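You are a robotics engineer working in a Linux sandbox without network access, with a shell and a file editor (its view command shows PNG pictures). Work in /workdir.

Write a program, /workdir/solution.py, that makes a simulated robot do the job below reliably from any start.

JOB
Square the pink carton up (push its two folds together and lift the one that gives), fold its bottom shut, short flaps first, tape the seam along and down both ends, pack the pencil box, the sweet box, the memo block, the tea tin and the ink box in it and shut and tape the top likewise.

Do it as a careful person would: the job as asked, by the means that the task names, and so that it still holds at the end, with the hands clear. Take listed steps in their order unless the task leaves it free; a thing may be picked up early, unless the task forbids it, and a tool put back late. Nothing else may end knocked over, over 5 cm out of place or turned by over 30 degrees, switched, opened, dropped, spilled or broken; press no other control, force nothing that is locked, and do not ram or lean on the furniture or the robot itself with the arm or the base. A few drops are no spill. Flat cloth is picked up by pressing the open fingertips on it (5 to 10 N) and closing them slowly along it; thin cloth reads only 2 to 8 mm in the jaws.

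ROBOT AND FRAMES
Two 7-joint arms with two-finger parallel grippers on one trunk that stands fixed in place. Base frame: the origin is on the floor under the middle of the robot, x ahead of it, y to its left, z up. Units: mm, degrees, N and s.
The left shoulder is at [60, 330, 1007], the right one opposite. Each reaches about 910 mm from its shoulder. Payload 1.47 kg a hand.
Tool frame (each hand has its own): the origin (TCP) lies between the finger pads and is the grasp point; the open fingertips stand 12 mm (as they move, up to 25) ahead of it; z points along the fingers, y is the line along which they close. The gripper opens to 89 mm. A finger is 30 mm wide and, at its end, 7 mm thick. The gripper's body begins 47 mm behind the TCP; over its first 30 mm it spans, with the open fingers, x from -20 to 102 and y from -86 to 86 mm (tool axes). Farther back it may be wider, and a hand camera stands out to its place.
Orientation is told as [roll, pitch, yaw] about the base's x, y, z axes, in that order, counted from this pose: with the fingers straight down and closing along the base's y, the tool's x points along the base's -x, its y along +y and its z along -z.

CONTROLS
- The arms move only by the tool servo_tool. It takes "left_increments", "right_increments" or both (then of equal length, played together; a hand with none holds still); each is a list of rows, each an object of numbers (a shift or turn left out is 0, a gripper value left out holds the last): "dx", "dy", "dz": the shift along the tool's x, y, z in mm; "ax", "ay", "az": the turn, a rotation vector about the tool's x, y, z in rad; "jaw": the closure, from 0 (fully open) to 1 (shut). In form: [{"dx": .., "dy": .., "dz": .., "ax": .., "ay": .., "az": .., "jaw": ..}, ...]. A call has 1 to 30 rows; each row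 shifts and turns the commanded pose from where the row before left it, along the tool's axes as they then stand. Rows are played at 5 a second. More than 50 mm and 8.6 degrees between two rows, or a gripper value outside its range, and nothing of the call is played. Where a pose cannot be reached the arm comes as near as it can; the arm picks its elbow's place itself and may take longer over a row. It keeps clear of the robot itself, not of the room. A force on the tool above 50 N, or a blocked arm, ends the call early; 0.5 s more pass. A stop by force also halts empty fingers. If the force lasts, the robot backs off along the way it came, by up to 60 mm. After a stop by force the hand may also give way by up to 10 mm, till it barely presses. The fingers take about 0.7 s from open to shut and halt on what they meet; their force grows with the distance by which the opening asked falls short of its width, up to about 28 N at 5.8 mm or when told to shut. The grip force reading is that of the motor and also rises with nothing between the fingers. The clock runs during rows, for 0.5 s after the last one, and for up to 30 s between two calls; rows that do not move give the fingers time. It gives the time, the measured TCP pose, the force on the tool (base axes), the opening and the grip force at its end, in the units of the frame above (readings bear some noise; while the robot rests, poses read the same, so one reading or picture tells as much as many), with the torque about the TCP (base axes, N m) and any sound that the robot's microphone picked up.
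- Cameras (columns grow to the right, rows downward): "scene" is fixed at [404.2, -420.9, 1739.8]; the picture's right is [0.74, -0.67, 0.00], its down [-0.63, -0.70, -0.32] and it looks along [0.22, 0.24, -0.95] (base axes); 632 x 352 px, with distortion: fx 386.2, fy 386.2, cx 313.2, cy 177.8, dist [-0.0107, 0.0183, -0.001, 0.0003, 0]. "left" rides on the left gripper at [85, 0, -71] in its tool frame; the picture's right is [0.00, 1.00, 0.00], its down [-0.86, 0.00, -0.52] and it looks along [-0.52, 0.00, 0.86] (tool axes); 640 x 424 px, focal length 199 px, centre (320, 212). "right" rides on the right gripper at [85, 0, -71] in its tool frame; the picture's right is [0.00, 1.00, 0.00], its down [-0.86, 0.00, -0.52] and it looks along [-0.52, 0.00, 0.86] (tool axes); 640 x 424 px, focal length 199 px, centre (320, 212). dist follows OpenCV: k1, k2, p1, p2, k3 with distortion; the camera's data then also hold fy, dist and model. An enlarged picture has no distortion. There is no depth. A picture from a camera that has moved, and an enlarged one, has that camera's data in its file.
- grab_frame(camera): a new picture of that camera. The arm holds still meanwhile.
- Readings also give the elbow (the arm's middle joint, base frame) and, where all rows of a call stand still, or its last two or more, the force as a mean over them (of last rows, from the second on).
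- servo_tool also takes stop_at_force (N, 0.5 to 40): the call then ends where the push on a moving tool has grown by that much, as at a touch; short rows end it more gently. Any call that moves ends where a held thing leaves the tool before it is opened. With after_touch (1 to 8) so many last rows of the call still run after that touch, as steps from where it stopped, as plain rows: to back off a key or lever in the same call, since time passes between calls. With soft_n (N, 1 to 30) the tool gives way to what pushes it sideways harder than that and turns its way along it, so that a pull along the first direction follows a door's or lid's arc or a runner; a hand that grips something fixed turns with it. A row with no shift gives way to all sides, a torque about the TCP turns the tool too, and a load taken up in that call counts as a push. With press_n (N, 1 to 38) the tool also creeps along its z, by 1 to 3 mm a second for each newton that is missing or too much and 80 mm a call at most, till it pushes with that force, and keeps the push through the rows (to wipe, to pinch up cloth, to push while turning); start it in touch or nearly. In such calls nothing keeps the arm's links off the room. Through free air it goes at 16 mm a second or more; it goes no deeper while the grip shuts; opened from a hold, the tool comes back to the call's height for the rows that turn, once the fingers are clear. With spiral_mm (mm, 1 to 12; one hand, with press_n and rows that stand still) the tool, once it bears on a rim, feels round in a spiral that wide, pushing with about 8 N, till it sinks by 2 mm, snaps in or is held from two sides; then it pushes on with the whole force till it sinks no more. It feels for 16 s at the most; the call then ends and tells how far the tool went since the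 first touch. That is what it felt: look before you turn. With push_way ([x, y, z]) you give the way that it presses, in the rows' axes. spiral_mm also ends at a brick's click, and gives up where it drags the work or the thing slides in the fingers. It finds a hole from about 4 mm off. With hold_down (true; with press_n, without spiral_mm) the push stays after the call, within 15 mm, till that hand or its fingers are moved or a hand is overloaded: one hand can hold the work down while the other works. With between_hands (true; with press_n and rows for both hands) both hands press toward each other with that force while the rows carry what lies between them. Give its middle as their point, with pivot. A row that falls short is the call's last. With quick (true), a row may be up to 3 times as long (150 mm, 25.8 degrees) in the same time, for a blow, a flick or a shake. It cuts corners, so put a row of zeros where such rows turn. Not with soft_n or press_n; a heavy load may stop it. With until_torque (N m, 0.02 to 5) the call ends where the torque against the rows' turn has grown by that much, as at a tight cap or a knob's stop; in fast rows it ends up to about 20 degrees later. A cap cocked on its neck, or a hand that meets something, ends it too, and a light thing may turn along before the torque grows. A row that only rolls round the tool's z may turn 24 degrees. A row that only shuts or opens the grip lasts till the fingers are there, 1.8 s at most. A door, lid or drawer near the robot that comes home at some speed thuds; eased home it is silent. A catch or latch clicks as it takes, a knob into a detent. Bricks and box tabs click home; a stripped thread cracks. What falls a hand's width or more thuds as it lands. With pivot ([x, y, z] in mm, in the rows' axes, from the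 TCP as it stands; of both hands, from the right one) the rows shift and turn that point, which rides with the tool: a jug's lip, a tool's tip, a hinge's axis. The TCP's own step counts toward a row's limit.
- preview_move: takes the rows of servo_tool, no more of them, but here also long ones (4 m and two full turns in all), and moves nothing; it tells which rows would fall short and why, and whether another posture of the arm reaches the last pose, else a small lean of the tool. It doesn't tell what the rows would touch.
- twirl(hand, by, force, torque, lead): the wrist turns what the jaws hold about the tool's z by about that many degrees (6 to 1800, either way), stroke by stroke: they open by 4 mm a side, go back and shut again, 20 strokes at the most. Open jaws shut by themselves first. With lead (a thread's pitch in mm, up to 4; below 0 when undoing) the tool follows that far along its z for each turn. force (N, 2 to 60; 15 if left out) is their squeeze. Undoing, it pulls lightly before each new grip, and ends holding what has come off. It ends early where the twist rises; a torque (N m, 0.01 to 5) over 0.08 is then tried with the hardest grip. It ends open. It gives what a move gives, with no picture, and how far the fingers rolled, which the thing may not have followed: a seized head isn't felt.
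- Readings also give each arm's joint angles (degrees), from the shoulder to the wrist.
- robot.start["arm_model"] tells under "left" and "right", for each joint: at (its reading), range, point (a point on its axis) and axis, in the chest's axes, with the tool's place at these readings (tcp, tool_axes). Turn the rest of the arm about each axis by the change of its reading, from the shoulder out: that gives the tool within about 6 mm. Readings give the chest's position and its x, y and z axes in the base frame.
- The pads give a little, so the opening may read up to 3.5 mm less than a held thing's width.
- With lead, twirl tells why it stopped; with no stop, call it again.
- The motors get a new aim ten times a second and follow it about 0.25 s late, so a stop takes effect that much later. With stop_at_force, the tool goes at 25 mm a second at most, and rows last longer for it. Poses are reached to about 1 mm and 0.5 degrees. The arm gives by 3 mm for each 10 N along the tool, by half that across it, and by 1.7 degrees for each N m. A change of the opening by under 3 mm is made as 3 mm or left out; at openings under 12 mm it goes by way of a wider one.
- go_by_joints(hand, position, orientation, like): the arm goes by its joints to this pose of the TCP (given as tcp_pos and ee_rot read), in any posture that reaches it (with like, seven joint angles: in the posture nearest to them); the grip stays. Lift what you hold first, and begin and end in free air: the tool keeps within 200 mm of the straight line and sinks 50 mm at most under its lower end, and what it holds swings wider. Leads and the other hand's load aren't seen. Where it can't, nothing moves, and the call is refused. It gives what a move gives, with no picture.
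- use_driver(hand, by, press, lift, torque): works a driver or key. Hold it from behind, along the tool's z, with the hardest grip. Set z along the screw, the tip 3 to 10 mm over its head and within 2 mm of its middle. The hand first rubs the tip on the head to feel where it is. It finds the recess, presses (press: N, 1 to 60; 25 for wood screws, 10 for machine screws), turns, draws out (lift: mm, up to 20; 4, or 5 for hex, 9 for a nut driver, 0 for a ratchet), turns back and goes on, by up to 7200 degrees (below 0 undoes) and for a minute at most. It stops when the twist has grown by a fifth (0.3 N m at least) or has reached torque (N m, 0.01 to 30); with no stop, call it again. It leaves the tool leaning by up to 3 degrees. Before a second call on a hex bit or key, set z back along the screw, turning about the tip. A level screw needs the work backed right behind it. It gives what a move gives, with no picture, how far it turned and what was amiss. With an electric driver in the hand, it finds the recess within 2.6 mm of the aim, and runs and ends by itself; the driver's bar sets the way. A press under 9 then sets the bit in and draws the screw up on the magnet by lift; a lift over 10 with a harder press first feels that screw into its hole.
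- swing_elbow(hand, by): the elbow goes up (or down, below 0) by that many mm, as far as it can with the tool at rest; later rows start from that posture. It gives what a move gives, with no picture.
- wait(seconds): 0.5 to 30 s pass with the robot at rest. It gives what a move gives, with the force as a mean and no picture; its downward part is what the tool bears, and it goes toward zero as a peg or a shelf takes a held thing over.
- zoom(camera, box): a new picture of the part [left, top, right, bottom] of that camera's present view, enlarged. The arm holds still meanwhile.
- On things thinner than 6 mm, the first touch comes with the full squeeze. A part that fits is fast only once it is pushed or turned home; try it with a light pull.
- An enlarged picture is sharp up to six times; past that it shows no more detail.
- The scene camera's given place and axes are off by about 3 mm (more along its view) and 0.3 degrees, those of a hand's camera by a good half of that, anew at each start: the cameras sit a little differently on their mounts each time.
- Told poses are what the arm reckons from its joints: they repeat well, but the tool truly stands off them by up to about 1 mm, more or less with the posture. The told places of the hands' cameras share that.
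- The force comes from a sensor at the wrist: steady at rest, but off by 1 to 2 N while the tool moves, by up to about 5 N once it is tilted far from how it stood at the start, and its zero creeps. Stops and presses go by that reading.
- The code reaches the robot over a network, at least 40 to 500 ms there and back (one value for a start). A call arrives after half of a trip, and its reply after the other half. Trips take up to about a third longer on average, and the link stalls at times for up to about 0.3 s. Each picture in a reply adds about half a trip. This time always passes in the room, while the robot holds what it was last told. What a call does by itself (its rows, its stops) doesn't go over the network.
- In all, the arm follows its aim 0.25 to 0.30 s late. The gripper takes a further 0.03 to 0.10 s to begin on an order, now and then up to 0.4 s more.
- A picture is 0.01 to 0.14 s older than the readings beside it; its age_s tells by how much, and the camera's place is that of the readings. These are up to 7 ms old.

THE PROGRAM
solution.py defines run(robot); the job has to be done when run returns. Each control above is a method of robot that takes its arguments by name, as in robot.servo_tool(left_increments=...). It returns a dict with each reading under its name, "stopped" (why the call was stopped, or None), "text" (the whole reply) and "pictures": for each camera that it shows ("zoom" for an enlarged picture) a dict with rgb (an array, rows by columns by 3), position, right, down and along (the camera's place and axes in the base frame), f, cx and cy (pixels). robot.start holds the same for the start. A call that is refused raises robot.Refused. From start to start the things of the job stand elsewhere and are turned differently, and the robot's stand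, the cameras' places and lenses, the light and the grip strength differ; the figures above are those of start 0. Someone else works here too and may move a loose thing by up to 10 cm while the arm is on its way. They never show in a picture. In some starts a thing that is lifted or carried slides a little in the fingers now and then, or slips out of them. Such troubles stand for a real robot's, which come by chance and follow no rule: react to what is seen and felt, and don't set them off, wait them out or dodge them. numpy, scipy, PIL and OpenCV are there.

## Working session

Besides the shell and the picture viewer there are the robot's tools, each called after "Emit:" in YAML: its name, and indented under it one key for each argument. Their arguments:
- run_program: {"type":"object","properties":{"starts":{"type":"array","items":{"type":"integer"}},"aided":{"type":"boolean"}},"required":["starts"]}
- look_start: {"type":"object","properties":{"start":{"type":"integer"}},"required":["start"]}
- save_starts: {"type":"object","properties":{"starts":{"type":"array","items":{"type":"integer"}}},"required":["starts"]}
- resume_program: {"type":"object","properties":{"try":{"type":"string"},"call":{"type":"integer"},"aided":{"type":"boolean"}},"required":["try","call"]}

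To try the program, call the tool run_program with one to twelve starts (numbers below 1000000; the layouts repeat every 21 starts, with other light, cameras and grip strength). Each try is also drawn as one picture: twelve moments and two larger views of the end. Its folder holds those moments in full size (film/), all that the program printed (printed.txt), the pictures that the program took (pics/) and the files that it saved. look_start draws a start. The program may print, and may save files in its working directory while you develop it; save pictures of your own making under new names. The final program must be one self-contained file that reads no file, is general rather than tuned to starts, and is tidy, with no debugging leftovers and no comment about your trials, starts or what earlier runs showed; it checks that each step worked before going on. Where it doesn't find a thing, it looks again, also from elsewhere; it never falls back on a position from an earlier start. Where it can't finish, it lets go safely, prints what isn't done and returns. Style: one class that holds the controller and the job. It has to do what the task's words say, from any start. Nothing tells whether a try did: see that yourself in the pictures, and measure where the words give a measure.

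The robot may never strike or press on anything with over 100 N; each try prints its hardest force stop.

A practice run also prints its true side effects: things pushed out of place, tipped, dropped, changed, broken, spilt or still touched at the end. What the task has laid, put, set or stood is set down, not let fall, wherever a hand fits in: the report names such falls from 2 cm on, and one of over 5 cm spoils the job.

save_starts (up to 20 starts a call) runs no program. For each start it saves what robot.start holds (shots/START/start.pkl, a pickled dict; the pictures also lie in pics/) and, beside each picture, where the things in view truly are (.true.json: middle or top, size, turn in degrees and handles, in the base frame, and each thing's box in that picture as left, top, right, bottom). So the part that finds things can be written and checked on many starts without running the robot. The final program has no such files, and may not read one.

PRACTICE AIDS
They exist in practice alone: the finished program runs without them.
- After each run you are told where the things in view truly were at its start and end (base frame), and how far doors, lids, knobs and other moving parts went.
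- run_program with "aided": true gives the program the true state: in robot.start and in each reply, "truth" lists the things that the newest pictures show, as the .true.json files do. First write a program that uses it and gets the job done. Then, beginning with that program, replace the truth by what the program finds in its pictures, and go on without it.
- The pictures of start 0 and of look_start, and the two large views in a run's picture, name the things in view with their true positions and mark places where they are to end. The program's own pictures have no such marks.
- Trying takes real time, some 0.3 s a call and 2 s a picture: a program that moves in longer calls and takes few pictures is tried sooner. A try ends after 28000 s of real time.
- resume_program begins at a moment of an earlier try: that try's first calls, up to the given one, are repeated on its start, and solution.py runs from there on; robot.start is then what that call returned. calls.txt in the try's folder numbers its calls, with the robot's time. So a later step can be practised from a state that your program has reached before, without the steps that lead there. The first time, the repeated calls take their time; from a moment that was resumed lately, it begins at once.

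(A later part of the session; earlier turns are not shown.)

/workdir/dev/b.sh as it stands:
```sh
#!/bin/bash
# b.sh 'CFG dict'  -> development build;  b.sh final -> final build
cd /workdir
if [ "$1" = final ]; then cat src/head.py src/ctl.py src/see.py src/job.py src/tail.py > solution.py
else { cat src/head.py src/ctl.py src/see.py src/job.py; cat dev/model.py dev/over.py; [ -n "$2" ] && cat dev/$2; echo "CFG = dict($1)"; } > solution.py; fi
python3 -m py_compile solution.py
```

```bash
cd /workdir && cp -r src dev/src_084 && cat src/ctl.py && dev/b.sh '' && echo built
```

```text
class CartonPacker:
    """The controller of both arms, the cameras' evaluation and the job itself."""

    def __init__(self, robot):
        self.robot = robot
        self.state = robot.start
        self.model = robot.start["arm_model"]
        self.aim = {hand: self.pose(hand) for hand in SIDE}
        self.load = {hand: None for hand in SIDE}
        self.start_pose = dict(self.aim)
        self.mount = {camera: np.zeros(6) for camera in ("scene", *SIDE)}
        self.attempt, self.troubles = 0, (RuntimeError, ValueError, robot.Refused)
        self.table_edge = np.inf
        # The goods: place and yaw, size as they lie, and the left hand's grasp.
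        self.goods, self.size, self.grasp = {}, dict(GOODS), None
        self.packed = []
        # The carton: its middle (lying, that of the front wall), yaw, and how far it is open.
        self.centre, self.yaw, self.angle = BOX_SPOT, -90.0, 0.0
        self.flaps, self.shape, self.look_again = None, None, None
        self.flap_blocked = False
        # The tape gun: where it was taken from, and how it sits in the right hand.
        self.gun_home = None
        self.grip, self.grip_error = GUN_GRIP, np.zeros(3)
        self.gun_tare, self.drift = None, np.zeros(3)

    # ---------------------------------------------------------------- readings

    def pose(self, hand):
        angles = Rotation.from_euler("xyz", self.state[hand + "_ee_rot"], degrees=True)
        return vec(*self.state[hand + "_tcp_pos"]), angles.as_matrix() @ LEVEL_TOOL

    def force(self, hand):
        return vec(*self.state[hand + "_wrist_force"])

    def opening(self, hand):
        return self.state[hand + "_grip_width"]

    def shoulder(self, hand):
        return vec(60, 330 * SIDE[hand], TABLE)

    @staticmethod
    def require(condition, trouble):
        if not condition:
            raise RuntimeError(trouble)

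    # -------------------------------------------------------------- kinematics

    def forward(self, hand, joints):
        """The tool's pose and each joint's point and axis at these joint angles."""
        model = self.model[hand]
        axes = np.array(model["axis"], float)
        axes /= np.linalg.norm(axes, axis=1, keepdims=True)
        turns = Rotation.from_rotvec(axes * np.radians(joints - model["at"])[:, None]).as_matrix()
        frame, shift = np.eye(3), vec(*self.state["chest position"])
        points, ways = [], []
        for point, axis, turn in zip(np.array(model["point"], float), axes, turns):
            points.append(frame @ point + shift)
            ways.append(frame @ axis)
            shift = shift + frame @ (point - turn @ point)
            frame = frame @ turn
        tool = frame @ model["tcp"] + shift, frame @ np.array(model["tool_axes"]).T
        return tool, np.array(points), np.array(ways)

    def inverse(self, hand, pose, joints, rounds=25):
        """Joint angles near the given ones for a pose, and by how much they miss it."""
        low, high = (np.array(self.model[hand]["range"], float) + [4, -4]).T
        for _ in range(rounds):
            (position, axes), points, ways = self.forward(hand, joints)
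            twist = Rotation.from_matrix(pose[1] @ axes.T).as_rotvec()
            error = np.r_[pose[0] - position, 200 * twist]
            miss = np.linalg.norm(error)
            if miss < 0.5:
                break
            error *= min(1, 100 / miss)
            jacobian = np.vstack([np.cross(ways, position - points).T, 200 * ways.T])
            for _ in range(2):
                gain = np.linalg.solve(jacobian @ jacobian.T + 100 * np.eye(6), error)
                moved = joints + np.degrees(jacobian.T @ gain)
                stuck = (moved < low) | (moved > high)
                if not stuck.any():
                    break
                jacobian[:, stuck] = 0
            joints = np.clip(moved, low, high)
        return joints, miss

    def ease(self, hand, joints, path):
        """How well the arm follows a path from a posture: 65 at best, -100 or less if it cannot."""
        low, high = np.array(self.model[hand]["range"], float).T
        track = [joints]
        for start, end in zip(path, path[1:]):
            count = steps(start, end, 60, 15)
            for k in range(1, count + 1):
                joints, miss = self.inverse(hand, between(start, end, k / count), joints)
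                if miss > 1.5:
                    return -100 - miss
                track.append(joints)
        track = np.array(track)
        room = np.minimum(track - low, high - track).min()
        wrist = max(0, track[:, 5].min(), -track[:, 5].max())
        stretch = max(0, 42 - track[:, 3].min())
        return (min(room, 35) + min(wrist, 30) - 2 * stretch - 0.1 * np.abs(track[:, 2]).max()
                - 0.2 * max(0, -track[:, 1].min() - 30))

    def best_posture(self, hand, path, wide=True, hints=()):
        """(ease, joint angles at the start) of the posture that suits a path best."""
        uppers = [(10, 10, 0, 100)] + wide * [(-35, 35, 45, 110), (-60, 60, 80, 120)]
        wrists = [(0, 60)] + wide * [(80, 60), (-80, 60), (0, -40)]
        seeds = [(*upper, *wrist, roll) for upper, wrist, roll in product(uppers, wrists, (-110, 0, 110))]
        best, tried = (-np.inf, None), []
        for seed in (*hints, *seeds):
            joints, miss = self.inverse(hand, path[0], vec(*seed), 40)
            if miss > 1 or any(np.abs(joints - old).max() < 20 for old in tried):
                continue
            tried.append(joints)
            ease = self.ease(hand, joints, path)
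            if ease > best[0]:
                best = ease, joints
        return best

    # ------------------------------------------------------------------ motion

    def move(self, left=None, right=None, step=35.0, turn=7.0, touch=None, slack=25.0):
        """Play the hands' waypoints together; True if the force `touch` ended it early."""
        ways = {hand: way if isinstance(way, list) else [way]
                for hand, way in (("left", left), ("right", right)) if way is not None}
        rows = {hand: [] for hand in ways}
        last = {hand: self.aim[hand] for hand in ways}
        for index in range(max(map(len, ways.values()))):
            goals = {hand: way[min(index, len(way) - 1)] for hand, way in ways.items()}
            count = max(steps(last[hand], goal, step, turn) for hand, goal in goals.items())
            for hand, goal in goals.items():
                rows[hand] += [between(last[hand], goal, k / count) + tuple(goal[2:])
                               for k in range(1, count + 1)]
                last[hand] = goal[:2]
        while any(rows.values()):
            wanted = dict(self.aim)
            stop = self.play({hand: rows[hand][:30] for hand in rows}, touch, slack)
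            if not stop:
                rows = {hand: rows[hand][30:] for hand in rows}
            elif "held thing" not in stop:
                self.require(touch, "the hand met something on its way")
                return True
            else:
                # Empty fingers that spring back from a push also raise this stop.
                self.require(not any(self.lost(hand) for hand in SIDE), "a held thing slipped out")
                found = re.search(r"row (\d+)", stop)
                done = int(found.group(1)) - 1 if found else 0
                rest = {hand: rows[hand][done:] if hand in rows else [wanted[hand]]
                        for hand in SIDE}
                return self.move(step=min(1.5 * step, 45), turn=8, touch=touch, slack=slack, **rest)
        return False

    def play(self, poses, touch, slack):
        """One servo call through these poses; returns why it was stopped, if it was."""
        arguments = {"stop_at_force": touch} if touch else {}
        for hand, way in poses.items():
            position, axes = self.aim[hand]
            rows = []
            for goal in way:
                shift = axes.T @ (goal[0] - position)
                twist = Rotation.from_matrix(axes.T @ goal[1]).as_rotvec()
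                row = dict(zip(("dx", "dy", "dz", "ax", "ay", "az"), map(float, [*shift, *twist])))
                if len(goal) > 2:
                    row["jaw"] = float(np.clip(1 - goal[2] / OPEN, 0, 1))
                rows.append(row)
                position, axes = goal[:2]
            arguments[hand + "_increments"] = rows
            self.aim[hand] = position, axes
        self.state = self.robot.servo_tool(**arguments)
        stop = self.state["stopped"]
        for hand in SIDE:
            if stop or f"{hand} hand out of reach" in self.state["text"]:
                short = np.linalg.norm(self.aim[hand][0] - self.pose(hand)[0])
                self.aim[hand] = self.pose(hand)
                self.require(stop or short < slack, f"the {hand} hand cannot reach its aim")
        return stop

    def settle(self, hand):
        """In free air the hand is where it is aimed: drop what stops have added up."""
        self.aim[hand] = self.pose(hand)

    def jaws(self, hand, opening):
        row = {"jaw": float(np.clip(1 - opening / OPEN, 0, 1))}
        self.state = self.robot.servo_tool(**{hand + "_increments": [row]})
        return self.opening(hand)

    def squeezes(self, hand):
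        return self.state[hand + "_finger_force"] > 2

    def lost(self, hand):
        if self.load[hand] in GOODS:
            return not self.squeezes(hand) and self.opening(hand) < self.size[self.load[hand]][1] - 3
        return self.load[hand] is not None and self.opening(hand) < 12

    def wait(self, seconds):
        self.state = self.robot.wait(seconds=seconds)

    def jump(self, hand, pose, joints):
        angles = Rotation.from_matrix(pose[1] @ LEVEL_TOOL).as_euler("xyz", degrees=True)
        self.state = self.robot.go_by_joints(hand=hand, position=pose[0].tolist(),
                                             orientation=angles.tolist(), like=joints.tolist())
        self.settle(hand)

    def rest_pose(self, hand, axes=None):
        if axes is None:
            axes = tool_axes(-Z, SIDE[hand] * Y)
        return vec(400, 420 * SIDE[hand], TABLE + 350), axes

    def prepare(self, hand, path, plain=False, hints=()):
        """Make sure that the arm can follow a path, changing its posture aside if need be."""
        joints = vec(*self.state[hand + "_joint angles"])
        direct = self.ease(hand, joints, [self.aim[hand]] + path)
        if direct > 50:
            return
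        aside = self.rest_pose(hand, path[0][1])
        ease, joints = self.best_posture(hand, [aside] + path, not plain, hints)
        if plain and ease < 0:
            ease, joints = self.best_posture(hand, [aside] + path)
        self.require(max(ease, direct) > -100, f"the {hand} arm cannot follow the way")
        if ease > direct + 8:
            self.rise(hand)
            self.move(**{hand: (aside[0], self.aim[hand][1])}, step=45, slack=200)
            self.jump(hand, aside, joints)

    def rise(self, hand):
        """Lift a hand over all that stands on the table, drawing it in if the arm is stretched."""
        position, axes = self.aim[hand]
        if position[2] < TABLE + 240:
            out = (position - self.shoulder(hand)) * (1, 1, 0)
            high = vec(*position[:2], TABLE + 250) - unit(out) * max(0, np.linalg.norm(out) - 640)
            self.move(**{hand: (high, axes)}, step=45, slack=80)

    def go_to_rest(self, hands=SIDE):
        for hand in hands:
            pose = self.rest_pose(hand)
            if steps(self.pose(hand), pose, 10, 5) > 1:
                self.rise(hand)
                self.jump(hand, pose, self.best_posture(hand, [pose], wide=False)[1])

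built
```

Emit:
run_program:
  starts: [1033,1024,43]
  aided: true

```text
start 1033: the program ran to its end; ended at 1535 s after 763 calls; force stops 0; side effects: none; picture: runs/084_start1033/film.png
truly, at the start (base frame, mm): pink carton middle [612.0, -244.0, 742.0], turned -73.0 degrees; pencil box middle [815.0, 47.0, 751.0], turned 132.0 degrees; pink carton inside top [569.0, -257.0, 818.0], turned -73.0 degrees; sweet box middle [548.0, -63.0, 753.0], turned 64.0 degrees; memo block middle [565.0, 42.0, 755.0], turned -56.0 degrees; tea tin middle [656.0, -22.0, 759.0], turned 12.0 degrees; ink box middle [602.0, 139.0, 760.0], turned 81.0 degrees; pink carton left bottom flap middle [522.0, -239.0, 748.0], turned to 0.0 degrees (shut 90.0, open 0.0); pink carton front bottom flap middle [527.0, -269.0, 742.0], turned to 0.0 degrees (shut 90.0, open 0.0); pink carton left wall middle [603.0, -215.0, 748.0], turned to 2.0 degrees (shut 90.0, open 0.0); pink carton back bottom flap middle [570.0, -413.0, 751.0], turned to 0.0 degrees (shut 90.0, open 0.0); pink carton back wall middle [655.0, -387.0, 751.0], turned to 178.0 degrees (shut 90.0, open 0.0); pink carton left top flap middle [685.0, -191.0, 748.0], turned to 0.0 degrees (shut 90.0, open 0.0); pink carton front top flap middle [697.0, -218.0, 742.0], turned to 0.0 degrees (shut 90.0, open 0.0)
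truly, at the end (base frame, mm): pink carton middle [614.0, -125.0, 792.0], turned 165.0 degrees; pink carton back top flap middle [643.0, -13.0, 843.0], turned to 90.3 degrees (shut 90.0, open 0.0); pink carton front top flap middle [624.0, -88.0, 843.0], turned to 90.3 degrees (shut 90.0, open 0.0); pink carton right top flap middle [567.0, -33.0, 839.0], turned to 90.0 degrees (shut 90.0, open 0.0); pink carton back wall middle [653.0, 24.0, 792.0], turned to 90.1 degrees (shut 90.0, open 0.0); pink carton left top flap middle [700.0, -67.0, 839.0], turned to 90.0 degrees (shut 90.0, open 0.0); pink carton right wall middle [530.0, -23.0, 792.0], turned to 89.9 degrees (shut 90.0, open 0.0); pink carton left wall middle [737.0, -77.0, 792.0], turned to 89.9 degrees (shut 90.0, open 0.0); pink carton back bottom flap middle [643.0, -13.0, 742.0], turned to 90.0 degrees (shut 90.0, open 0.0); pink carton front bottom flap middle [624.0, -88.0, 742.0], turned to 90.0 degrees (shut 90.0, open 0.0)
truly, parts that move: pink carton left bottom flap turns from 90 (shut) to 0 (open) degrees: 0 at the start, 0 to 149.4 on the way, 89.7 at the end; pink carton front bottom flap turns from 90 (shut) to 0 (open) degrees: 0 at the start, 0 to 90.4 on the way, 90 at the end; pink carton left wall turns from 90 (shut) to 0 (open) degrees: 2 at the start, 2 to 135 on the way, 89.9 at the end; pink carton back bottom flap turns from 90 (shut) to 0 (open) degrees: 0 at the start, 0 to 90.4 on the way, 90 at the end; pink carton back wall turns from 90 (shut) to 0 (open) degrees: 178 at the start, 45 to 178 on the way, 90.1 at the end; pink carton left top flap turns from 90 (shut) to 0 (open) degrees: 0 at the start, 0 to 143.4 on the way, 90 at the end; pink carton front top flap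 turns from 90 (shut) to 0 (open) degrees: 0 at the start, -75.6 to 90.3 on the way, 90.3 at the end; pink carton back top flap turns from 90 (shut) to 0 (open) degrees: 0 at the start, -76 to 90.3 on the way, 90.3 at the end
Attempt 1 to move the goods aside failed: the memo block was missed
Attempt 1 to tape the bottom failed: a held thing slipped out
Attempt 1 to tape the top failed: the tape gun has slid
Attempt 2 to tape the top failed: a held thing slipped out

start 1024: the program ran to its end; ended at 1247 s after 594 calls; force stops 0; side effects: none; picture: runs/084_start1024/film.png
truly, at the start (base frame, mm): pink carton middle [655.0, -215.0, 742.0], turned -98.0 degrees; pencil box middle [525.0, 28.0, 751.0], turned -69.0 degrees; pink carton inside top [611.0, -209.0, 818.0], turned -98.0 degrees; sweet box middle [615.0, 192.0, 753.0], turned -103.0 degrees; memo block middle [864.0, 60.0, 755.0], turned -154.0 degrees; tea tin middle [844.0, 156.0, 759.0], turned -157.0 degrees; ink box middle [762.0, 31.0, 760.0], turned -179.0 degrees; pink carton front bottom flap middle [567.0, -203.0, 742.0], turned to 0.0 degrees (shut 90.0, open 0.0); pink carton left bottom flap middle [575.0, -174.0, 748.0], turned to 0.0 degrees (shut 90.0, open 0.0); pink carton back bottom flap middle [547.0, -352.0, 751.0], turned to 0.0 degrees (shut 90.0, open 0.0); pink carton left wall middle [659.0, -185.0, 748.0], turned to 2.0 degrees (shut 90.0, open 0.0); pink carton back wall middle [635.0, -364.0, 751.0], turned to 178.0 degrees (shut 90.0, open 0.0); tea strainer middle [700.0, 883.0, 765.0], turned -90.0 degrees; pink carton left top flap middle [744.0, -197.0, 748.0], turned to 0.0 degrees (shut 90.0, open 0.0)
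truly, at the end (base frame, mm): pink carton middle [612.0, -124.0, 792.0], turned 165.0 degrees; pink carton front top flap middle [622.0, -87.0, 843.0], turned to 90.2 degrees (shut 90.0, open 0.0); pink carton back top flap middle [642.0, -12.0, 843.0], turned to 90.3 degrees (shut 90.0, open 0.0); pink carton right top flap middle [566.0, -32.0, 839.0], turned to 90.0 degrees (shut 90.0, open 0.0); pink carton back wall middle [652.0, 24.0, 792.0], turned to 90.0 degrees (shut 90.0, open 0.0); pink carton left top flap middle [698.0, -67.0, 839.0], turned to 90.0 degrees (shut 90.0, open 0.0); pink carton right wall middle [529.0, -22.0, 792.0], turned to 90.0 degrees (shut 90.0, open 0.0); pink carton left wall middle [735.0, -77.0, 792.0], turned to 90.0 degrees (shut 90.0, open 0.0); pink carton back bottom flap middle [642.0, -12.0, 742.0], turned to 90.0 degrees (shut 90.0, open 0.0)
truly, parts that move: pink carton front bottom flap turns from 90 (shut) to 0 (open) degrees: 0 at the start, 0 to 90.4 on the way, 90 at the end; pink carton left bottom flap turns from 90 (shut) to 0 (open) degrees: 0 at the start, 0 to 149.3 on the way, 89.7 at the end; pink carton back bottom flap turns from 90 (shut) to 0 (open) degrees: 0 at the start, 0 to 90.4 on the way, 90 at the end; pink carton left wall turns from 90 (shut) to 0 (open) degrees: 2 at the start, 2 to 135 on the way, 90 at the end; pink carton back wall turns from 90 (shut) to 0 (open) degrees: 178 at the start, 45 to 178 on the way, 90 at the end; pink carton left top flap turns from 90 (shut) to 0 (open) degrees: 0 at the start, 0 to 143.5 on the way, 90 at the end; pink carton back top flap turns from 90 (shut) to 0 (open) degrees: 0 at the start, -76.2 to 90.3 on the way, 90.3 at the end; pink carton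 front top flap turns from 90 (shut) to 0 (open) degrees: 0 at the start, -72.9 to 90.3 on the way, 90.2 at the end

start 43: the program ran to its end; ended at 1197 s after 571 calls; force stops 0; side effects: none; picture: runs/084_start43/film.png
truly, at the start (base frame, mm): pink carton middle [715.0, -222.0, 742.0], turned -104.0 degrees; pencil box middle [791.0, 21.0, 751.0], turned -71.0 degrees; pink carton inside top [671.0, -212.0, 818.0], turned -104.0 degrees; sweet box middle [642.0, 127.0, 753.0], turned 161.0 degrees; memo block middle [680.0, -34.0, 755.0], turned -134.0 degrees; tea tin middle [548.0, -8.0, 759.0], turned 79.0 degrees; ink box middle [731.0, 161.0, 760.0], turned 53.0 degrees; pink carton back bottom flap middle [592.0, -347.0, 751.0], turned to 0.0 degrees (shut 90.0, open 0.0); pink carton front bottom flap middle [628.0, -201.0, 742.0], turned to 0.0 degrees (shut 90.0, open 0.0); pink carton back wall middle [678.0, -368.0, 751.0], turned to 178.0 degrees (shut 90.0, open 0.0); pink carton left bottom flap middle [639.0, -173.0, 748.0], turned to 0.0 degrees (shut 90.0, open 0.0); pink carton left wall middle [722.0, -193.0, 748.0], turned to 2.0 degrees (shut 90.0, open 0.0); pink carton back top flap middle [765.0, -389.0, 751.0], turned to 0.0 degrees (shut 90.0, open 0.0); pink carton front top flap middle [801.0, -244.0, 742.0], turned to 0.0 degrees (shut 90.0, open 0.0); pink carton left top flap middle [804.0, -214.0, 748.0], turned to 0.0 degrees (shut 90.0, open 0.0); blue tape gun middle [700.0, -552.0, 769.0], turned -17.0 degrees
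truly, at the end (base frame, mm): pink carton middle [611.0, -121.0, 792.0], turned 165.0 degrees; pink carton back top flap middle [642.0, -10.0, 843.0], turned to 90.3 degrees (shut 90.0, open 0.0); pink carton front top flap middle [621.0, -84.0, 843.0], turned to 90.3 degrees (shut 90.0, open 0.0); pink carton right top flap middle [565.0, -29.0, 839.0], turned to 90.0 degrees (shut 90.0, open 0.0); pink carton back wall middle [652.0, 27.0, 792.0], turned to 89.6 degrees (shut 90.0, open 0.0); pink carton left top flap middle [698.0, -65.0, 839.0], turned to 90.0 degrees (shut 90.0, open 0.0); pink carton right wall middle [528.0, -19.0, 792.0], turned to 90.4 degrees (shut 90.0, open 0.0); pink carton left wall middle [735.0, -75.0, 792.0], turned to 90.4 degrees (shut 90.0, open 0.0); pink carton back bottom flap middle [642.0, -10.0, 742.0], turned to 90.0 degrees (shut 90.0, open 0.0)
truly, parts that move: pink carton back bottom flap turns from 90 (shut) to 0 (open) degrees: 0 at the start, 0 to 90.4 on the way, 90 at the end; pink carton front bottom flap turns from 90 (shut) to 0 (open) degrees: 0 at the start, 0 to 90.4 on the way, 90 at the end; pink carton back wall turns from 90 (shut) to 0 (open) degrees: 178 at the start, 45 to 178 on the way, 89.6 at the end; pink carton left bottom flap turns from 90 (shut) to 0 (open) degrees: 0 at the start, 0 to 139.7 on the way, 89.7 at the end; pink carton left wall turns from 90 (shut) to 0 (open) degrees: 2 at the start, 2 to 135 on the way, 90.4 at the end; pink carton back top flap turns from 90 (shut) to 0 (open) degrees: 0 at the start, -76.9 to 90.3 on the way, 90.3 at the end; pink carton front top flap turns from 90 (shut) to 0 (open) degrees: 0 at the start, -75.5 to 90.3 on the way, 90.3 at the end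; pink carton left top flap turns from 90 (shut) to 0 (open) degrees: 0 at the start, 0 to 143.5 on the way, 90 at the end
```

```bash
cd /workdir && python3 dev/fin.py 084; cat dev/sum.sh; for s in 1033 1024 43; do echo == $s; grep -n -i -E "jaws|Attempt|missed" runs/084_start$s/printed.txt | head -50; done
```

```text
#!/bin/bash
# sum.sh RUN: per start, mishaps and the end state
for d in /workdir/runs/$1_start*; do echo "$(basename $d) $(grep -E '^[0-9]+ t[0-9]+' $d/log.txt | tail -1 | cut -d' ' -f1,2) $(grep -cE 'heard: thud' $d/log.txt) thuds"
grep -E '!!|Traceback|Error' $d/log.txt | sed 's/  !! Attempt /   /' | cut -c1-130; grep -E '    in:' $d/log.txt | tail -1 | sed 's/, /,/g'; done
== 1033
1:Attempt 1 to move the goods aside failed: the memo block was missed
2:Attempt 1 to tape the bottom failed: a held thing slipped out
3:Attempt 1 to tape the top failed: the tape gun has slid
4:Attempt 2 to tape the top failed: a held thing slipped out
== 1024
== 43
```

View /workdir/m.png

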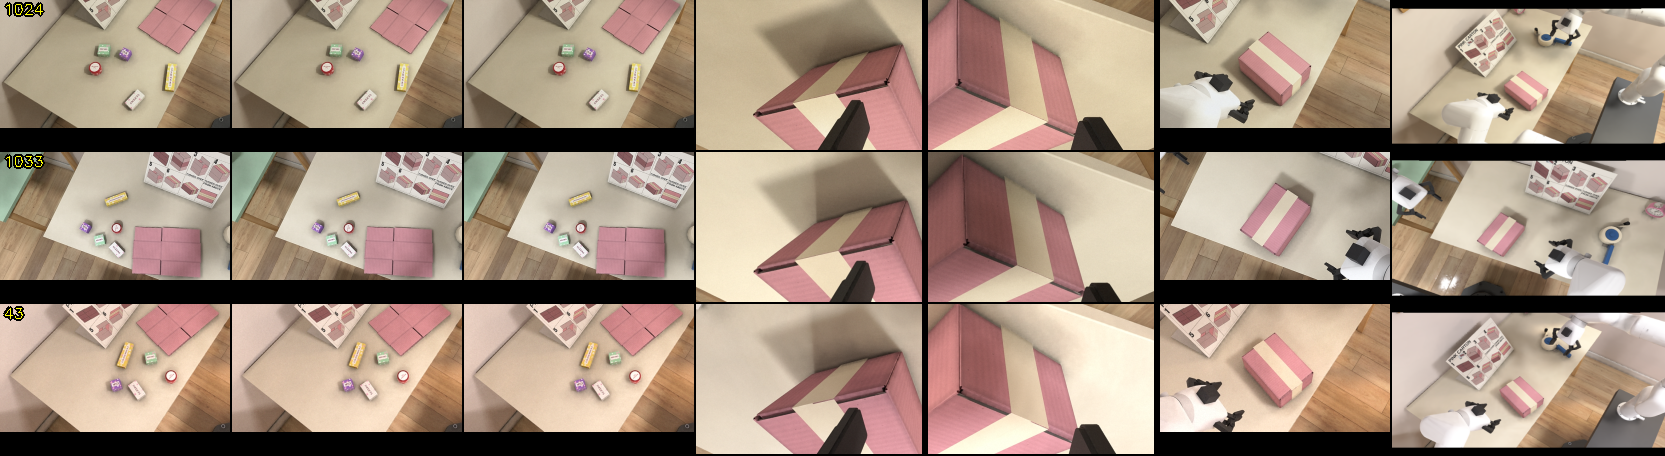

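```bash
cd /workdir && dev/sum.sh 084; grep -n -B14 -A14 "was missed" runs/084_start1033/log.txt | cut -c1-220
```

```text
084_start1024 590 t1246 0 thuds
    in: pen[-10,-41,18]2 swe[-76,27,20]-84 mem[73,38,22]-88 tea[-5,37,22]28 ink[-1,-45,49]1
084_start1033 759 t1535 0 thuds
   1 to move the goods aside failed: the memo block was missed
   1 to tape the bottom failed: a held thing slipped out
   1 to tape the top failed: the tape gun has slid
   2 to tape the top failed: a held thing slipped out
    in: pen[-13,-42,18]0 swe[-79,28,20]-88 mem[72,40,22]0 tea[-6,37,22]-9 ink[-6,-45,49]-90
084_start43 567 t1197 0 thuds
    in: pen[-7,-48,18]4 swe[-75,28,20]-89 mem[74,39,22]1 tea[-2,37,22]46 ink[-2,-43,49]90
21-28 t42 pick:1205 L L[0, 0, 0] R[0, 0, 0] w62/89
22-29 t45 pick:1206 L L[0, 0, 0] R[0, 0, 0] w62/89
23-30 t47 pick:1207 L L[-1, 0, 3] R[0, 0, 0] w42/89
24-31 t49 stand_at:1285 L L[0, 0, -1] R[0, 0, 0] w42/89
25-32 t52 lower:1213 L L[0, 0, 0] R[0, 0, 0] w42/89 STOP row 13 (left hand): 
26-33 t54 let_go:1220 L L[0, 0, 0] R[0, 0, 0] w62/89
27-34 t55 stand_at:1290 L L[0, 0, 0] R[0, 0, 0] w62/89
28-35 t57 pick:1196 L L[0, 0, 0] R[0, 0, 0] w89/89
29-  > v009_sight_good_l mem[565, 41]33 e[0, -1]-1 
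30-37 t59 pick:1205 L L[0, 0, 0] R[0, 0, 0] w72/89
31-38 t61 pick:1206 L L[0, 0, 0] R[0, 0, 0] w72/89
32-39 t62 pick:1207 L L[0, 0, 0] R[0, 0, 0] w48/89
33-  at clear_table:1320 park:1302 pick:1207
34-  > 10fail front[612, -244, 742] yaw-73 tilt0 in[569, -257, 818] tube2 B[l0 f0 b0] T[l0 f0 b0] 
35:  !! Attempt 1 to move the goods aside failed: the memo block was missed
36-44 t64 let_go:1220 L L[0, 0, 0] R[0, 0, 0] w60/89
37-45 t65 back_off:1984 L L[0, 0, 0] R[0, 0, 0] w60/89
38-46 t68 back_off:1984 L L[0, 0, -1] R[0, 0, 0] w60/89
39-47 t70 back_off:1984 L L[0, -1, 0] R[0, 0, 0] w60/89
40-48 t71 let_go:1220 R L[0, 0, 0] R[0, 0, 0] w60/89
41-49 t72 back_off:1984 R L[0, 0, 0] R[0, 0, 0] w60/89
42-50 t74 back_off:1984 R L[0, 0, 0] R[0, 0, 0] w60/89
43-51 t76 back_off:1984 R L[0, 0, 0] R[0, 0, 0] w60/89
44-52 t78 go_to_rest:452 l L[0, 0, 0] R[0, 0, 0] w60/89
45-53 t80 go_to_rest:452 r L[0, 0, 0] R[0, 0, 0] w60/89
46-  > v011_find_flat_s [612, -246] -74 e[0, -2]-0.6
47-  > v012_survey_goods_s edge 352.0 pen[815, 46]132 e[0, -1]0 swe[547, -63]64 e[-1, 0]-0 mem[663, 49]36 e[0, 0]1 tea[656, -23]21 e[0, -1]0 ink[560, 222]0 e[0, 0]0
48-56 t84 pick:1196 L L[0, 0, 0] R[0, 0, 0] w89/89
49-  > v013_sight_good_l swe[549, -64]63 e[1, -1]-1 
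```

```bash
cd /workdir && dev/b.sh final && wc -l solution.py && md5sum solution.py && grep -n -i -E "truth|open\(|imwrite|CFG" solution.py | head
```

```text
2038 solution.py
0e013690e063646162ea4afa3b234ead  solution.py
1238:        def is_open(shift):
```

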